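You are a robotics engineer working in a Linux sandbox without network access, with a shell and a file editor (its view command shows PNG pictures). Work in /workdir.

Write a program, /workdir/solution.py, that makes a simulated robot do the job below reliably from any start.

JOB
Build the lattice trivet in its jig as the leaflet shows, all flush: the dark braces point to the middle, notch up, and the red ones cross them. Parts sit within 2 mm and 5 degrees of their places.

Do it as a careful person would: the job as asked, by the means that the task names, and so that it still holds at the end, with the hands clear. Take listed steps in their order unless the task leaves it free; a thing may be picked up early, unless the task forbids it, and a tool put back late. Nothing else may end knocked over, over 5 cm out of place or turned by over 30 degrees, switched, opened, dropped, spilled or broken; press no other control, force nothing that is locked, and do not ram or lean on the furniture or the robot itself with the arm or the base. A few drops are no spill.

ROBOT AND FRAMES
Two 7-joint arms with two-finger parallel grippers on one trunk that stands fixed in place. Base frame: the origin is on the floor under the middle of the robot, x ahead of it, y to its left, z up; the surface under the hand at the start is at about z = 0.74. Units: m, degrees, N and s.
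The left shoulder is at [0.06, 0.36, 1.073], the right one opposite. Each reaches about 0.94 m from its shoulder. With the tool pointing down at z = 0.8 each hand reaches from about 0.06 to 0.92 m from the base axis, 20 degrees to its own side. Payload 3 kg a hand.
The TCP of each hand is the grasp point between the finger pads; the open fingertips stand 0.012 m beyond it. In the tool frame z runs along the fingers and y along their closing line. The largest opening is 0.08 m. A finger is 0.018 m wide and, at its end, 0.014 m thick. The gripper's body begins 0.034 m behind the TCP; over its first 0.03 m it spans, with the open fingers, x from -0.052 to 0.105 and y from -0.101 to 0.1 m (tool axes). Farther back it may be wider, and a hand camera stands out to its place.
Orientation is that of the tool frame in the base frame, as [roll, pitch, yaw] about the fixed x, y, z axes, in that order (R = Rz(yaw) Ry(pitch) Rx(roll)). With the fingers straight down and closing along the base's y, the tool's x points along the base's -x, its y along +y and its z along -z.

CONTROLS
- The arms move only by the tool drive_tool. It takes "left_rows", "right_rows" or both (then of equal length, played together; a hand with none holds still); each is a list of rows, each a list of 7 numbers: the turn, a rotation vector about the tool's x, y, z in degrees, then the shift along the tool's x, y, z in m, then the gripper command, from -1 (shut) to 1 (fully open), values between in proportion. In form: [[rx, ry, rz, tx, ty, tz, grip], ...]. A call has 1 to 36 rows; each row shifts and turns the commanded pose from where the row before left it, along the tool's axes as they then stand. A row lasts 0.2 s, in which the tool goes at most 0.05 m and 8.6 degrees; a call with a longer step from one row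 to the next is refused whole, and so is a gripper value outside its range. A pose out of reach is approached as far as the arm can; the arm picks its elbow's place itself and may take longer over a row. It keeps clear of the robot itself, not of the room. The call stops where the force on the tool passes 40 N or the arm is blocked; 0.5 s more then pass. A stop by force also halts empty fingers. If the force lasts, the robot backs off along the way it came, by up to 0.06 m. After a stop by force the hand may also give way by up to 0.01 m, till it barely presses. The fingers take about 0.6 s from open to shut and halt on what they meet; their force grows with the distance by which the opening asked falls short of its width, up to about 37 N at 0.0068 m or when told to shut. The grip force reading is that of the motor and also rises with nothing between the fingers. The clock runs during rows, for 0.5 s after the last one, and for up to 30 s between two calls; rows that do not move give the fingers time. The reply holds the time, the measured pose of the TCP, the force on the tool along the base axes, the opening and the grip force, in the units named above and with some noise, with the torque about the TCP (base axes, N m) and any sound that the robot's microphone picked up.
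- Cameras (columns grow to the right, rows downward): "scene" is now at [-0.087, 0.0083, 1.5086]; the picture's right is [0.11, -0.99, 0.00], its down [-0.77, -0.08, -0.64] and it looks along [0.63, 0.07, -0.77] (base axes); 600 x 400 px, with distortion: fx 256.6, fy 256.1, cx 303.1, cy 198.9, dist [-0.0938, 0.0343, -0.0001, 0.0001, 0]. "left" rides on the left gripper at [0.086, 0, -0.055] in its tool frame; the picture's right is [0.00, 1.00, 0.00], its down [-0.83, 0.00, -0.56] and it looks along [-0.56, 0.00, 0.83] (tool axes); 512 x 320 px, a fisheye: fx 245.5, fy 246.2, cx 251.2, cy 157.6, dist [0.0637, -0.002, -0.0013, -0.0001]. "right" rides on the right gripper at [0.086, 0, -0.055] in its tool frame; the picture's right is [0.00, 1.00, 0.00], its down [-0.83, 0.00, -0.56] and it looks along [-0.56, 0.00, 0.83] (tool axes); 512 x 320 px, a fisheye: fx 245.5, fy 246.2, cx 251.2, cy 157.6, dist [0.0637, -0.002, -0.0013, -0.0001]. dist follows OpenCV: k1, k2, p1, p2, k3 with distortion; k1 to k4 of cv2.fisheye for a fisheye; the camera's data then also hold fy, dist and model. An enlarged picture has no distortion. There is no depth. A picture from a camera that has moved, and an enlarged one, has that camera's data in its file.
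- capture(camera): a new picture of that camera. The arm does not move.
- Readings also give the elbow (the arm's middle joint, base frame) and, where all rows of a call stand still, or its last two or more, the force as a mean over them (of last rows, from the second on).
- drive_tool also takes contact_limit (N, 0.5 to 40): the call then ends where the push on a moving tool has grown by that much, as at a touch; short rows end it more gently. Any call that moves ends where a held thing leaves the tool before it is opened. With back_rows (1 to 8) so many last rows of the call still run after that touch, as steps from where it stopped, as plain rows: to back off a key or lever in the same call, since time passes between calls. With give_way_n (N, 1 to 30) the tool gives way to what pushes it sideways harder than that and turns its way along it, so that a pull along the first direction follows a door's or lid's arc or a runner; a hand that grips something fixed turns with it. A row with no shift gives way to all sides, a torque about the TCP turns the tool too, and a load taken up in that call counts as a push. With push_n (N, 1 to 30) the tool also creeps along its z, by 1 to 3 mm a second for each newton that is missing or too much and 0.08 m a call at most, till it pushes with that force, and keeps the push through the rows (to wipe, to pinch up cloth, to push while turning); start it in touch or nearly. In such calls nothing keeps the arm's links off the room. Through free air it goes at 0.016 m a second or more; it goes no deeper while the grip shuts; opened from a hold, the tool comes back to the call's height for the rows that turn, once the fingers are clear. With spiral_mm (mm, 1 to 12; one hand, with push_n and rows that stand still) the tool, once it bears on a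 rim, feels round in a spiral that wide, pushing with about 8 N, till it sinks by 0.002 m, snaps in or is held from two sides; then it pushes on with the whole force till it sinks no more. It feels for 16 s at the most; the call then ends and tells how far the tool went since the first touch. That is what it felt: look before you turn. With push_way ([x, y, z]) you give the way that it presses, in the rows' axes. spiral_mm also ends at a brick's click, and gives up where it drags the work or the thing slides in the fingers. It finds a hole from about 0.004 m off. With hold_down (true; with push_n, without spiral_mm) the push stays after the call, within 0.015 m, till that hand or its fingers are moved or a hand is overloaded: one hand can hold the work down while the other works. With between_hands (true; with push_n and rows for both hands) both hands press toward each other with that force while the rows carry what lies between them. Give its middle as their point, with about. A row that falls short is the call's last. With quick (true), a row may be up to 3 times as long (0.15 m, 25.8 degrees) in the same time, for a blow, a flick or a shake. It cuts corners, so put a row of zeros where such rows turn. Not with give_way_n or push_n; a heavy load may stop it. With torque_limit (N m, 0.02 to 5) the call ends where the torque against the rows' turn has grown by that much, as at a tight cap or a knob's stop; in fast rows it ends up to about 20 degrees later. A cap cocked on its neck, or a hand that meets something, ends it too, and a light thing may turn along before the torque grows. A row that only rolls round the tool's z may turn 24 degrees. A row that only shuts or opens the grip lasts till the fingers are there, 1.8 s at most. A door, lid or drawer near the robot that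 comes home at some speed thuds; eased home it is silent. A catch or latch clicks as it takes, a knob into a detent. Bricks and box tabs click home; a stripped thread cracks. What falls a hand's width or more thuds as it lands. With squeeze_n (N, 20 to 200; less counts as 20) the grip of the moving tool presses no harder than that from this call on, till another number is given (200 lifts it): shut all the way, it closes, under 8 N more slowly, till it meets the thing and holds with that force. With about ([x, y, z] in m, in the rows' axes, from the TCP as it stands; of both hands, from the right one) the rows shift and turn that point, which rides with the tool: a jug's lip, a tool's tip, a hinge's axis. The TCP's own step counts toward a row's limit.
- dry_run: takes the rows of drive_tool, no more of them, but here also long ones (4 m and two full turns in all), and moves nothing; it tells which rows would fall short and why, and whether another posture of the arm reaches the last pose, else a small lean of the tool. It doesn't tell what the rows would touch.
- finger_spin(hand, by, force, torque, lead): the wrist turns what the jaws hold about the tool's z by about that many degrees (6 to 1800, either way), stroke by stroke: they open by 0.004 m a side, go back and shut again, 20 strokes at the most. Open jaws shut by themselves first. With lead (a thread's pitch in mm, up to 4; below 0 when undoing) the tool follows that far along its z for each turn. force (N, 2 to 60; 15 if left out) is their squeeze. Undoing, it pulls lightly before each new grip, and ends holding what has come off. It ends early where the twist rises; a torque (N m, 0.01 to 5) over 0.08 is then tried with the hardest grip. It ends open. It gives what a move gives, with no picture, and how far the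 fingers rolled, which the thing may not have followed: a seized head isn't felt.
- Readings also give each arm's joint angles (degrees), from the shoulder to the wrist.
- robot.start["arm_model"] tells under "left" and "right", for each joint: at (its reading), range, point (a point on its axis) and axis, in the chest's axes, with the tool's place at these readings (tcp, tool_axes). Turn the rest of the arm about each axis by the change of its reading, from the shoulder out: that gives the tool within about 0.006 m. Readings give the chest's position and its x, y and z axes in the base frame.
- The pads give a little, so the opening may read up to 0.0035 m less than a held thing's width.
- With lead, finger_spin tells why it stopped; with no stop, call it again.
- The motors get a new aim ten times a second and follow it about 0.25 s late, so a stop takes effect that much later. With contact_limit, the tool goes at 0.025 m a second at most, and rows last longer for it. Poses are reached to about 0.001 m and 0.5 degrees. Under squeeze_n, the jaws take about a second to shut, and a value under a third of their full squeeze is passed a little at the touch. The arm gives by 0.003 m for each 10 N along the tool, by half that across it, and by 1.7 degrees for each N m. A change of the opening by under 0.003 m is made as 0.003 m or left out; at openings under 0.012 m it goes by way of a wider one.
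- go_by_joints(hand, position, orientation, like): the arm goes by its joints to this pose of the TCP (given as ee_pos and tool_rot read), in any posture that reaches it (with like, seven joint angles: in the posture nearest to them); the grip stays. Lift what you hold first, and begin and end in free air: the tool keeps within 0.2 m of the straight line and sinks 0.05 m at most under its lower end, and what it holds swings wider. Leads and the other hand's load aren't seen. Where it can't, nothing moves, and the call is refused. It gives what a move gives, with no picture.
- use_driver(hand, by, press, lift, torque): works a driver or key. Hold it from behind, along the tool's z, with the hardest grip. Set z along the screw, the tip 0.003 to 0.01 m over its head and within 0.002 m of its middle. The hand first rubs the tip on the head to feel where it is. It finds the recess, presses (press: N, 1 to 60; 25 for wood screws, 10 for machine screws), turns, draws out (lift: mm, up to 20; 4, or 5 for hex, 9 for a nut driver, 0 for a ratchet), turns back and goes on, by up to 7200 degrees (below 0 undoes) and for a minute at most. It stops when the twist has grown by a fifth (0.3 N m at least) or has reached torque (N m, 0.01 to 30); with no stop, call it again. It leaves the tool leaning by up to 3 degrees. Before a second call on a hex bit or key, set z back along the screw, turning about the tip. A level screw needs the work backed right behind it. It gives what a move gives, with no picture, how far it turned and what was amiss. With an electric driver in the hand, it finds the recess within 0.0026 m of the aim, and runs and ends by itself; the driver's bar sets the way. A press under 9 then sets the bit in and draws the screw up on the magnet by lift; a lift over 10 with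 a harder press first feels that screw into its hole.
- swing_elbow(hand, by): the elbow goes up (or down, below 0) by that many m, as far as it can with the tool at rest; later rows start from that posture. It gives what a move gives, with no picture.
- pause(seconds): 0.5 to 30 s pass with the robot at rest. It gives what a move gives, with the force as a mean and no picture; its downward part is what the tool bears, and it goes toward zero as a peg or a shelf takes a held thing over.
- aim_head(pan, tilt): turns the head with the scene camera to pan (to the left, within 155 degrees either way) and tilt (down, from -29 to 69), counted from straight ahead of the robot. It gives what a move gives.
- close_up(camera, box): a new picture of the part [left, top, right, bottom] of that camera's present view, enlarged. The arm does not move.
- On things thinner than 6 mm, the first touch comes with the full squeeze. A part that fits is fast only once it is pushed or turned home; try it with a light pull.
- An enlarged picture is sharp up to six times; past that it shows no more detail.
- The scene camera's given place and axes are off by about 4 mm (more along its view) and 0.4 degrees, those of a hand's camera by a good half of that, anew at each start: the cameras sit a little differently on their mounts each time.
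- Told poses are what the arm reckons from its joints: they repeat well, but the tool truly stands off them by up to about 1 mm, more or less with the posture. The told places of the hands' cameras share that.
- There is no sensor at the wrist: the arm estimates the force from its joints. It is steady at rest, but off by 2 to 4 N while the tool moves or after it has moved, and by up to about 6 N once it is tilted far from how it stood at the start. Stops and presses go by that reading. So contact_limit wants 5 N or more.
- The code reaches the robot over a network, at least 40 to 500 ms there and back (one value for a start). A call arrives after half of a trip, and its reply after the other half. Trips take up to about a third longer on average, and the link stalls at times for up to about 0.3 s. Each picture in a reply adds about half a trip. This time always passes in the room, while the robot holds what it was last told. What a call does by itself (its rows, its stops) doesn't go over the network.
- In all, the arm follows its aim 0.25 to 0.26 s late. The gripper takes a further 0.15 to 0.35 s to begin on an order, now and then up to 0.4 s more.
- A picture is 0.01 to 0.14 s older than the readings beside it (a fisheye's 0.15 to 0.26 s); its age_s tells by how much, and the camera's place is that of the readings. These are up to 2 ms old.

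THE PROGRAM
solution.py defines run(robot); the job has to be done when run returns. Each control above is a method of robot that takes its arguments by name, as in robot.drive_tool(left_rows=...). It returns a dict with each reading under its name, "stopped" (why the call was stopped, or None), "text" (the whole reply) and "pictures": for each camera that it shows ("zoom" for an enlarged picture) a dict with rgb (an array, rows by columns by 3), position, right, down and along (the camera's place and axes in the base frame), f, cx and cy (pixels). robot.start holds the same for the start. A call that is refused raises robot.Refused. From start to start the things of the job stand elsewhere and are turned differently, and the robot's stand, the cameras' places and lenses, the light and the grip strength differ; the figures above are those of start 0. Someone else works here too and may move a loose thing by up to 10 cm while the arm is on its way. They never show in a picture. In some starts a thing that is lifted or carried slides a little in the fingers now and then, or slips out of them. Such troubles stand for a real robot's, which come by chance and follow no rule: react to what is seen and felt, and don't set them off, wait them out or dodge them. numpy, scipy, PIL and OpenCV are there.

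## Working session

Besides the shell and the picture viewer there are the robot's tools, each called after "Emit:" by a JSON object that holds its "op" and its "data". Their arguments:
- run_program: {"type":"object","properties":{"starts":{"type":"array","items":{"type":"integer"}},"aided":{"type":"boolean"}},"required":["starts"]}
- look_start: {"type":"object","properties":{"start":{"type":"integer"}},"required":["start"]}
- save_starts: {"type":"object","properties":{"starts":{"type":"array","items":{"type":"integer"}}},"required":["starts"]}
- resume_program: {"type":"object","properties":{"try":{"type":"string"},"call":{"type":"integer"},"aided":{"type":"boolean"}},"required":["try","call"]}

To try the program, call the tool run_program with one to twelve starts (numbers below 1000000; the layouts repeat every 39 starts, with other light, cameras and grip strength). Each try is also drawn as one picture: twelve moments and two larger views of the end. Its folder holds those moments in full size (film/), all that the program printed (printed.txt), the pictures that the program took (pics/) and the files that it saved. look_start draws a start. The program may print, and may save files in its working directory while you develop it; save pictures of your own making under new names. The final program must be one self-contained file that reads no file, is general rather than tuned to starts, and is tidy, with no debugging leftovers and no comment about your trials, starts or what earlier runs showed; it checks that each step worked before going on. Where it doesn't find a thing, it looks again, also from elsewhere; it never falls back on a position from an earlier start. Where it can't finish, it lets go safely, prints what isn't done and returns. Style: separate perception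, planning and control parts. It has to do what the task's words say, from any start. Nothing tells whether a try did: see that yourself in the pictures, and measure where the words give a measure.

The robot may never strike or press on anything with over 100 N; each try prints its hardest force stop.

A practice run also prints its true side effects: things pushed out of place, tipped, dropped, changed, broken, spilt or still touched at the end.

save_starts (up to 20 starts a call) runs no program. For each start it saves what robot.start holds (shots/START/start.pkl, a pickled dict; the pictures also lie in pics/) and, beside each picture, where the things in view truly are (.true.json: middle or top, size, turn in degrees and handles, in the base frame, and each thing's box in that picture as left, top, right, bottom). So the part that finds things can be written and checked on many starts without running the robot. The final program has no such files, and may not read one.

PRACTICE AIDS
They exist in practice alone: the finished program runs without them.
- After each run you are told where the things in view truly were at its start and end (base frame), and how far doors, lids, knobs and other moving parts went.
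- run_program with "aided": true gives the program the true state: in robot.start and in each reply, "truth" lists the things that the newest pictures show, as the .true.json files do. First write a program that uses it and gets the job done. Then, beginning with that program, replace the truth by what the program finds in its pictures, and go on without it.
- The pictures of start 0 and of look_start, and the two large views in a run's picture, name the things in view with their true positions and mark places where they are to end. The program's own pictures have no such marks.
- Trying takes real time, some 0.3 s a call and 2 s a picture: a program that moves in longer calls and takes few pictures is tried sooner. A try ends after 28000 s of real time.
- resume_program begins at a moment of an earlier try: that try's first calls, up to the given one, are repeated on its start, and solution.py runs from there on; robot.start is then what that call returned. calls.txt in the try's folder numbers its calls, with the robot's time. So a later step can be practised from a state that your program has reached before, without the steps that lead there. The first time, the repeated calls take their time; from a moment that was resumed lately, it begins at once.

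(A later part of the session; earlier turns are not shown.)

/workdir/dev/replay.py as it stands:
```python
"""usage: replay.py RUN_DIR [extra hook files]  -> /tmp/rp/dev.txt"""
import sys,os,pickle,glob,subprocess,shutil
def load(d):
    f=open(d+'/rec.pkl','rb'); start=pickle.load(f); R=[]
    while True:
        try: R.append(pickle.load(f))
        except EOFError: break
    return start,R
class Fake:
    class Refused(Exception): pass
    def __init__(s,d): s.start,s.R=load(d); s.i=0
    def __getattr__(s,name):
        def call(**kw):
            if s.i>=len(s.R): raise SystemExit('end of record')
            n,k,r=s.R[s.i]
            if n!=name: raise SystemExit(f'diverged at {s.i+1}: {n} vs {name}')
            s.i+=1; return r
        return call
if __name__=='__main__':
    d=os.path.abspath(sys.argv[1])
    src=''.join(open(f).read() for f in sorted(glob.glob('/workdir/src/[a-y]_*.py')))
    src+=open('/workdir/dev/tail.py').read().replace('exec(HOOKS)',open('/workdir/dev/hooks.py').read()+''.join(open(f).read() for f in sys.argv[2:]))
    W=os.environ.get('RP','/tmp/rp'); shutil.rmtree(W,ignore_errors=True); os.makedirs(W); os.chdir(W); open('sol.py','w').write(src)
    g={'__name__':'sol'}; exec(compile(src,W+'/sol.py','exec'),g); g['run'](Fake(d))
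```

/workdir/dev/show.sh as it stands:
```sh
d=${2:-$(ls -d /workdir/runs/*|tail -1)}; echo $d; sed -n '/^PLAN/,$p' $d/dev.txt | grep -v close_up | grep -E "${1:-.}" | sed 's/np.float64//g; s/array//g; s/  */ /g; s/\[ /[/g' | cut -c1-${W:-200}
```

View /workdir/runs/019_start1/film.png

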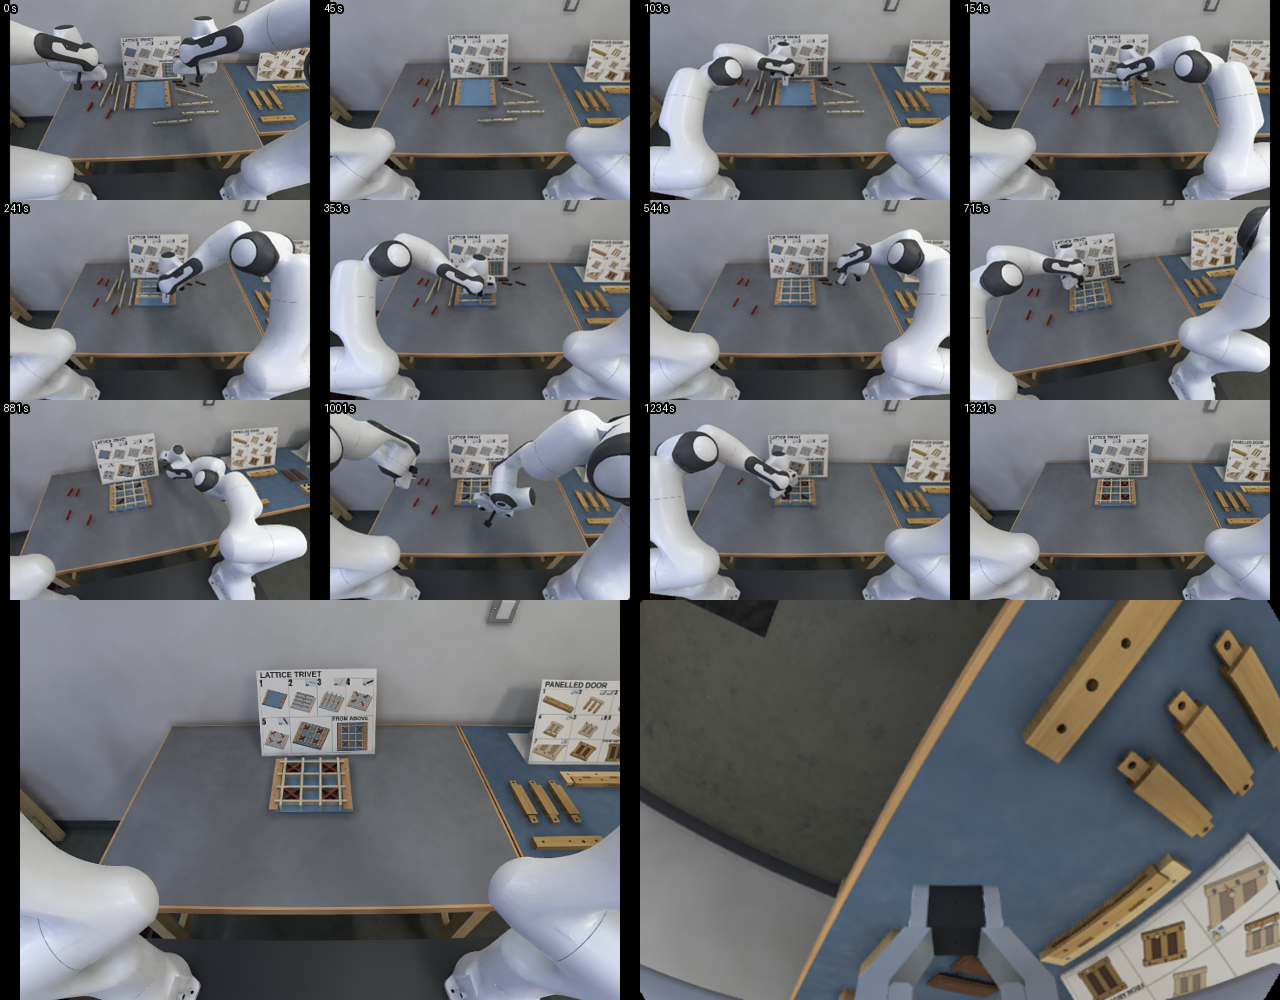

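```bash
cd /workdir; W=200 bash dev/show.sh . runs/019_start1 | awk '/PLAN dark brace 1 r /,/PLAN dark brace 2/' | head -120
```

```text
PLAN dark brace 1 r 2.61 d0[761,-284]62 pick [-180, 14, -118] put [737.66 96.7 ] [-180, 14, -135] 23
 #281 t=527.2 l n=2 [614. 127.8 801.7] [-179.8, 0.3, 179.9] F [1.0, -1.0, -0.3] w 0.0 
 #282 t=534.1 l n=31 [347. 859.5 926.1] [-179.5, 0.1, -120.0] F [-0.4, 0.3, 0.1] w 0.0 
 #283 t=535.0 l n=1 [350.4 859.9 929.4] [-179.6, 0.1, -120.0] F [0.6, -1.2, -0.3] w 0.0 
 #284 t=541.5 r n=29 [759.2 -285.2 815.7] [-179.8, 14.1, -118.0] F [1.4, -2.4, -1.0] w 0.023 
 #285 t=542.4 r n=1 [759.3 -286.3 812.2] [-179.8, 14.1, -118.0] F [1.3, -0.6, 0.6] w 0.023 
 SETTLE [0.94 0.66 -0.38 0. 0. 0.01] 0 0.88
 #287 t=543.9 r n=2 [759.4 -284.8 793.2] [-179.8, 14.1, -118.0] F [1.3, -1.6, -0.8] w 0.023 
 #288 t=545.2 r n=3 [759.3 -285.1 782.4] [-179.8, 14.1, -118.0] F [0.9, -0.5, -0.6] w 0.023 
 #289 t=547.2 r n=7 [759.2 -285.4 762.9] [-179.8, 14.1, -118.0] F [1.0, -1.6, 0.8] w 0.023 
 #290 t=548.5 r n=1 [759.2 -285.4 763. ] [-179.8, 14.1, -118.0] F [1.0, -1.6, 0.8] w 0.0064 
 #291 t=550.0 r n=3 [759. -285.3 814.7] [-179.8, 14.1, -118.0] F [0.6, -1.3, -1.2] w 0.0064 
 #292 t=553.8 r n=15 [734.9 94.6 816. ] [179.7, 14.4, -135.2] F [1.1, -2.3, -1.2] w 0.0064 
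 SIGHT h [-0.27 0.34 0.03 -0.41 0.11 0.2 ] arm [-0.39 -0.91 -0.55 -0.08] part-goal [0.08 0.06 41.27 0.7 -0.26 -0.05] sup 0.89 0.99 lat [0.55 0.06 -0. ]
 HEIGHTS [41.11 41.43] 41.2
 #294 t=555.9 r n=2 [733.9 94.9 816.6] [-179.6, 18.3, -135.0] F [1.4, -1.5, -0.5] w 0.0064 
 #295 t=557.8 r n=6 [733.8 95. 798.6] [-179.6, 18.3, -135.0] F [0.3, -1.0, -0.5] w 0.0064 
 SIGHT h [-0.29 0.33 0.06 -0.62 0.1 0.23] arm [0.3 -0.66 -0.92 -0.05] part-goal [-0.27 1.28 24.25 0.31 -4.12 -0.01] sup 0.93 1.0 lat [-0.02 0.06 -0.01]
 HEIGHTS [21.66 26.84] 24.0
 #297 t=560.2 r n=3 [734.8 94.8 796.5] [-179.6, 18.3, -135.0] F [0.7, -0.1, -0.7] w 0.0064 
 #298 t=561.4 r n=3 [735.5 95.4 796.9] [-179.6, 18.3, -135.0] F [0.3, -1.7, -1.1] w 0.0064 
 #299 t=562.7 r n=3 [734.3 95.1 796.7] [-179.6, 18.3, -135.0] F [1.9, -1.7, -0.1] w 0.0064 
 #300 t=564.0 r n=3 [735.3 95.2 797.4] [-179.6, 18.3, -135.0] F [1.5, -1.8, -0.2] w 0.0064 
 #301 t=565.3 r n=3 [735.2 95.2 797.2] [-179.6, 18.3, -135.0] F [0.9, -0.9, -1.6] w 0.0064 
 LINED 0 [-0.27 -0.26 -0.15 -0.29 -0.12 0.1 ]
 #302 t=566.4 r n=2 [735.3 95.1 791.9] [-179.6, 18.3, -135.0] F [1.1, -1.3, 0.2] w 0.0064 
 #303 t=568.1 r n=5 [735.5 95.2 787.2] [-179.7, 14.4, -135.0] F [-0.4, -1.6, 0.7] w 0.0064 
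 SIGHT h [-0.18 0.34 0. -0.65 0.09 0.3 ] arm [0.08 -0.43 -0.64 -0.03] part-goal [0.35 0.49 12.44 0.48 -0.2 -0.06] sup 0.93 0.99 lat [-0.04 -0.06 0.01]
 HEIGHTS [12.31 12.57] 12.4
 #305 t=571.2 r n=7 [735.3 96.2 774.8] [-179.6, 14.4, -135.0] F [-5.0, -3.8, 11.5] w 0.0064 
 RELEASE
 #306 t=572.9 r n=1 [735.3 96. 774.9] [-179.7, 14.4, -135.0] F [1.2, -0.5, 0.9] w 0.0134 
 #307 t=574.2 r n=3 [735.9 95.6 805.2] [-179.7, 14.4, -135.0] F [1.2, -1.5, -1.9] w 0.0134 
 #308 t=575.5 r n=3 [741.8 101.8 806.1] [179.7, 8.3, -135.1] F [0.5, -1.7, -1.2] w 0.0 
 #309 t=578.4 r n=11 [742.1 102.1 781.2] [179.7, 8.4, -135.1] F [-6.3, -5.3, 8.7] w 0.0 
 PRESSED -2.03 right 3.9
 #310 t=579.6 r n=2 [742. 101.7 804.2] [179.7, 8.4, -135.1] F [0.4, -1.0, -0.9] w 0.0 
SETBACK dark brace 1 is not flush
 #311 t=580.7 r n=2 [742.2 102. 804.2] [179.7, 8.4, -135.1] F [1.0, -1.1, -0.9] w 0.0 
 #312 t=588.6 r n=36 [454.6 -820.3 912.9] [179.6, 1.2, 132.0] F [1.1, -0.5, -1.0] w 0.0 
 #313 t=591.5 r n=11 [349.8 -861.4 926.5] [179.9, -0.1, 120.0] F [1.8, 0.7, -1.8] w 0.0 
 #314 t=592.4 r n=1 [350.5 -859.8 930.2] [179.9, 0.0, 120.0] F [-0.4, -1.1, -2.3] w 0.0 
 #315 aim_head 
 #316 capture 
SURVEY head leaflet [162.7 -21.94 1.48] jig 0.93 missing [0, 0, 0] r180[776,388]-7 r180[524,287]-16 r180[586,419]-10 r180[791,442]-19 d0[934,-281]-64 d0[756,-185]74 d0[796,-166]-93 d180![775,-156,767]
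 #323 t=607.0 l n=35 [764.4 138. 951.8] [-179.8, -34.1, -119.9] F [1.9, -1.7, -0.2] w 0.0801 
 #324 t=607.9 l n=1 [762.3 136.6 947.9] [-179.8, -34.1, -119.9] F [0.8, -2.6, 0.5] w 0.0801 
SURVEY hand leaflet [162.7 -21.94 1.48] jig 0.91 missing [0, 0, 0] d180![775,-156,767][-15,29,46] d0![737,97,766][0,8,45]
PLAN dark brace 1 rF 0.66 d180![775,-156,767][-15,29,46] pick [-166, -17, -131] put [585.76 -167.84] [180, 12, 0] 23
 #326 t=610.7 l n=2 [762.4 136.8 947.8] [-179.9, -34.1, -119.9] F [0.9, -2.6, 0.5] w 0.0801 
 #327 t=618.4 l n=35 [348.1 858.3 925.4] [-179.8, -0.3, -119.6] F [0.4, -1.9, 1.4] w 0.0801 
 #328 t=619.3 l n=1 [350.1 860.2 929.5] [-179.8, -0.3, -119.7] F [-1.1, -2.4, -1.1] w 0.0801 
 #329 t=627.0 r n=35 [775.6 -150.8 829.7] [-166.1, -17.0, -130.8] F [0.0, -2.5, 0.1] w 0.023 
 #330 t=627.9 r n=1 [774.7 -152.7 826.7] [-166.1, -17.0, -130.9] F [-0.5, -1.6, 0.5] w 0.023 
 SETTLE [-0.51 -2.34 -0.06 0. -0. 2.38] 180 0.22
SETBACK a dark brace is not where it was
 #332 t=629.5 r n=2 [774.5 -152.6 826.3] [-166.1, -17.0, -130.8] F [-0.5, -2.0, 0.3] w 0.023 
 #333 t=637.1 r n=35 [350.3 -860.9 926.9] [179.6, 0.0, 120.0] F [1.9, -1.0, -1.0] w 0.023 
 #334 t=638.0 r n=1 [350.3 -861. 929.8] [179.6, 0.0, 120.0] F [0.8, -0.9, -1.9] w 0.023 
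 #335 aim_head 
 #336 capture 
SURVEY head leaflet [162.4 -21.93 1.56] jig 0.94 missing [0, 0, 0] r180[776,388]-7 r180[524,287]-16 r180[586,419]-10 r180[791,442]-18 d0[934,-281]-64 d0[756,-185]74 d0[796,-166]87 d0![774,-150,769][-1
 #343 t=652.7 r n=33 [774.4 -193.5 950.8] [180.0, -34.0, 90.2] F [1.8, -2.3, -0.2] w 0.0798 
 #344 t=653.6 r n=1 [774.5 -192.6 947.7] [180.0, -34.0, 90.2] F [1.8, -2.1, 1.0] w 0.0798 
SURVEY hand leaflet [162.4 -21.93 1.56] jig 0.87 missing [0, 0, 1] d0[797,-166]87 d0[756,-185]74
 #346 t=657.8 r n=9 [695. 0.7 947.5] [179.7, -34.1, 120.0] F [3.4, -1.2, 0.1] w 0.0798 
SURVEY hand leaflet [162.4 -21.93 1.56] jig 0.89 missing [0, 0, 0] d0![738,98,763][0,-2,45]
PLAN dark brace 1 lF 0.82 d0![738,98,763][0,-2,45] pick [-180, -2, 45] put [586.27 232.16] [180, 0, 0] 17
 #348 t=660.6 r n=2 [695.1 0.5 947.7] [179.7, -34.1, 120.0] F [3.4, -1.2, 0.1] w 0.0798 
 #349 t=668.5 r n=36 [363.3 -854.9 926.5] [179.8, -0.8, 120.3] F [1.5, -0.7, -1.7] w 0.0798 
 #350 t=670.0 r n=4 [350.4 -859.7 926.1] [179.8, -0.1, 120.3] F [1.5, -0.4, -0.5] w 0.0798 
 #351 t=670.9 r n=1 [350.2 -860.8 930.3] [179.8, -0.2, 120.3] F [0.4, 0.5, -2.0] w 0.0798 
 #352 t=678.8 l n=36 [742.1 104.8 825.1] [179.7, -1.6, 46.9] F [1.4, -1.2, 0.9] w 0.0171 
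 #353 t=680.1 l n=3 [740.5 98.5 824.6] [179.7, -1.6, 45.6] F [-1.0, 0.1, 1.3] w 0.0171 
 #354 t=681.0 l n=1 [738.1 97.8 821. ] [179.6, -1.6, 45.6] F [1.1, 0.7, 1.2] w 0.0171 
 SETTLE [-0.04 -0.1 -0.27 -0.04 3.83 -0.2 ] 0 0.8
 #356 t=682.7 l n=2 [738.4 97.9 800.6] [179.5, 2.2, 45.1] F [-0.5, -1.6, -0.3] w 0.0171 
 #357 t=684.0 l n=3 [738.4 97.8 791.5] [179.5, 2.2, 45.1] F [1.4, -2.2, 1.4] w 0.0171 
 #358 t=686.0 l n=7 [738.9 97.6 771.2] [179.5, 2.2, 45.1] F [-0.7, -2.2, 0.8] w 0.0171 
 #359 t=687.5 l n=1 [738.9 97.6 771.3] [179.5, 2.1, 45.1] F [-0.7, -2.2, 1.0] w 0.0067 
 #360 t=688.8 l n=3 [738.4 97.3 811.1] [179.5, 2.2, 45.1] F [-1.1, -1.2, -0.5] w 0.0067 
 #361 t=691.7 l n=11 [585.9 232. 809. ] [179.6, -0.1, 0.0] F [0.1, -1.6, -0.6] w 0.0067 
 SIGHT h [-0.74 -0.11 0.67 0.2 1.43 -0.1 ] arm [0.03 -0.42 -0.37 0.01] part-goal [-0.85 0.34 50.59 -0.26 -1.56 0.17] sup 0.96 0.88 lat [0.22 -0.41 0.06]
 #363 t=693.5 l n=3 [586.6 231.3 778.2] [179.4, 1.0, 0.0] F [-0.7, -1.5, 0.2] w 0.0067 
 #364 t=696.0 l n=11 [587.1 231.3 758.9] [179.4, 1.0, 0.0] F [-0.8, -1.1, 2.8] w 0.0067 stopped in row 9 (left hand): the force on the tool changed by as much as was asked; the c
 RELEASE
 #365 t=697.2 l n=1 [587.1 231.3 758.9] [179.4, 1.0, 0.0] F [-0.8, -1.1, 2.3] w 0.0185 
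 #366 t=698.5 l n=3 [586.6 231.3 802.3] [179.5, 1.3, -0.1] F [-0.5, -1.0, -0.6] w 0.0185 
PLAN dark brace 1 l 0.32 d0[586,231]0 pick [180, 0, 0] put [737.26 96.61] [180, 0, 45] 23
 #367 t=700.1 l n=2 [586.4 231. 811.1] [179.6, -0.3, 0.4] F [-0.7, -1.0, 1.3] w 0.0227 
 SETTLE [0.15 -0.28 0.11 0. 0. -0.11] 0 0.97
 #369 t=701.7 l n=2 [586.6 231.5 791.3] [179.6, -0.3, 0.4] F [-1.0, -1.0, 1.4] w 0.0227 
 #370 t=703.0 l n=3 [586.5 231.4 782.4] [179.6, -0.3, 0.4] F [-0.5, -0.3, 1.3] w 0.0227 
 #371 t=705.0 l n=7 [587. 230.8 761.3] [179.6, -0.3, 0.4] F [-0.4, 0.1, 0.7] w 0.0227 
 #372 t=706.3 l n=1 [587. 230.8 761.3] [179.6, -0.3, -0.1] F [-1.2, 0.8, 1.1] w 0.0067 
 #373 t=707.6 l n=3 [586.5 231.4 812.3] [179.6, -0.3, -0.1] F [-1.7, -1.5, 1.0] w 0.0067 
 #374 t=710.2 l n=10 [737.6 97.5 813.6] [179.4, -0.4, 44.9] F [-0.4, -0.5, -0.3] w 0.0067 
 SIGHT h [-0.76 -0.05 -0.53 0.09 -0.35 -0.07] arm [-0.44 -0.15 0.62 0.04] part-goal [-0.31 0.51 39.9 -0.37 -0.09 -0.05] sup 0.96 0.85 lat [0.42 0.01 0.17]
 HEIGHTS [39.84 39.95] 39.9
 #376 t=712.8 l n=2 [738.7 98.4 813.2] [179.3, 3.7, 45.2] F [0.2, -0.7, -0.7] w 0.0067 
 #377 t=714.6 l n=6 [738.7 98. 796.9] [179.3, 3.7, 45.2] F [0.4, -1.8, 0.9] w 0.0067 
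 SIGHT h [-0.72 -0.02 -0.57 0.1 -0.49 -0.13] arm [-0.3 -0.15 0.68 -0.03] part-goal [0.11 0.03 23.28 -0.42 4.09 0.39] sup 0.96 0.87 lat [0.51 -0.07 0.19]
 HEIGHTS [25.85 20.71] 23.2
 #379 t=717.5 l n=3 [738.7 97.7 796.7] [179.3, 3.7, 45.2] F [-0.2, -0.3, 1.6] w 0.0067 
 #380 t=718.8 l n=3 [738.2 98.1 796.8] [179.3, 3.7, 45.2] F [-0.1, -0.9, 1.6] w 0.0067 
 LINED 0 [0.18 -0.3 -0.58 -0.42 -0.09 -0.24]
 #381 t=719.8 l n=2 [738.6 97.9 791.4] [179.3, 3.7, 45.2] F [0.8, 0.8, 1.3] w 0.0067 
 #382 t=721.5 l n=5 [738.7 97.7 786.8] [179.4, -0.3, 45.2] F [-1.4, -1.3, -0.5] w 0.0067 
 SIGHT h [-0.58 -0.04 -0.6 0.07 -0.25 -0.07] arm [-0.16 -0.16 0.33 -0.02] part-goal [1.08 -0.14 13.46 -0.39 -0.17 0.3 ] sup 0.99 0.85 lat [0.55 -0.01 0.16]
 HEIGHTS [13.35 13.56] 13.5
 #384 t=725.3 l n=7 [738.8 97.9 773.4] [179.4, -0.3, 45.2] F [-3.4, 0.6, 12.4] w 0.0067 
 RELEASE
 #385 t=727.4 l n=1 [738.7 97.9 773.4] [179.4, -0.2, 45.2] F [0.9, -1.8, 0.7] w 0.0126 
 #386 t=728.7 l n=3 [738.5 97.8 802.7] [179.4, -0.2, 45.2] F [0.4, -0.2, -0.7] w 0.0126 
 #387 t=729.9 l n=2 [738.6 97.5 805.1] [179.8, 0.0, 45.2] F [0.7, -2.5, 0.0] w 0.0 
 #388 t=733.2 l n=11 [738.3 97. 782.7] [179.8, 0.0, 45.2] F [-0.8, -1.3, 0.9] w 0.0 stopped in row 11 (left hand): the force on the tool changed by as much as was asked; the 
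 PRESSED 0.6 left 0.1
 #389 t=734.3 l n=2 [738.5 97.1 802. ] [179.8, 0.0, 45.2] F [0.3, -0.7, -0.4] w 0.0 
PLAN dark brace 2 r 0.39 d0[756,-185]74 pick [-180, 0, -106] put [737.67 -26.87] [180, 0, 135] 23
```

```bash
cd /workdir; ls runs/019_start3/o04*; cat dev/pics.py
```

```text
runs/019_start3/o0415_survey.jpg
runs/019_start3/o0418_survey.jpg
runs/019_start3/o0421_settle.jpg
runs/019_start3/o0423_settle.jpg
runs/019_start3/o0439_survey.jpg
runs/019_start3/o0442_survey.jpg
runs/019_start3/o0445_settle.jpg
runs/019_start3/o0447_settle.jpg
runs/019_start3/o0455_sight.jpg
runs/019_start3/o0461_settle.jpg
runs/019_start3/o0468_sight.jpg
runs/019_start3/o0472_sight.jpg
runs/019_start3/o0488_survey.jpg
runs/019_start3/o0491_survey.jpg
runs/019_start3/o0494_settle.jpg
"""pics.py RUN call call ... [raw] -> /tmp/m.png"""
import sys; sys.path.insert(0,'/workdir/dev')
import glob,cv2,numpy as np
from PIL import Image
from replay import load
ims=[]; run=None; R=None; raw=False; z=1.25; cols=2
for a in sys.argv[1:]:
    if a=='raw': raw=True
    elif a=='ov': raw=False
    elif a.startswith('z='): z=float(a[2:])
    elif a.startswith('c='): cols=int(a[2:])
    elif '/' in a: run=a; R=None
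    elif raw:
        if R is None: R=load(run)[1]
        ims.append(list(R[int(a)-1][2]['pictures'].values())[0]['rgb'])
    else: ims+=[cv2.imread(f)[...,::-1] for f in sorted(glob.glob(f'{run}/o{int(a):04d}_*.jpg'))[-1:]]
ims=[cv2.resize(np.ascontiguousarray(i),None,fx=z,fy=z,interpolation=cv2.INTER_CUBIC) for i in ims]
h=max(i.shape[0] for i in ims);w=max(i.shape[1] for i in ims); cols=min(cols,len(ims)); W=np.zeros((h*((len(ims)+cols-1)//cols),w*cols,3),np.uint8)
for k,i in enumerate(ims): W[(k//cols)*h:(k//cols)*h+i.shape[0],(k%cols)*w:(k%cols)*w+i.shape[1]]=i
Image.fromarray(W).save('/tmp/m.png')
```

```bash
cd /workdir; python3 dev/pics.py runs/019_start3 418 421 423 442 445 447 z=1.4 c=3; python3 -c "
from PIL import Image; print(Image.open('/tmp/m.png').size)"
```

```text
(2151, 1434)
```

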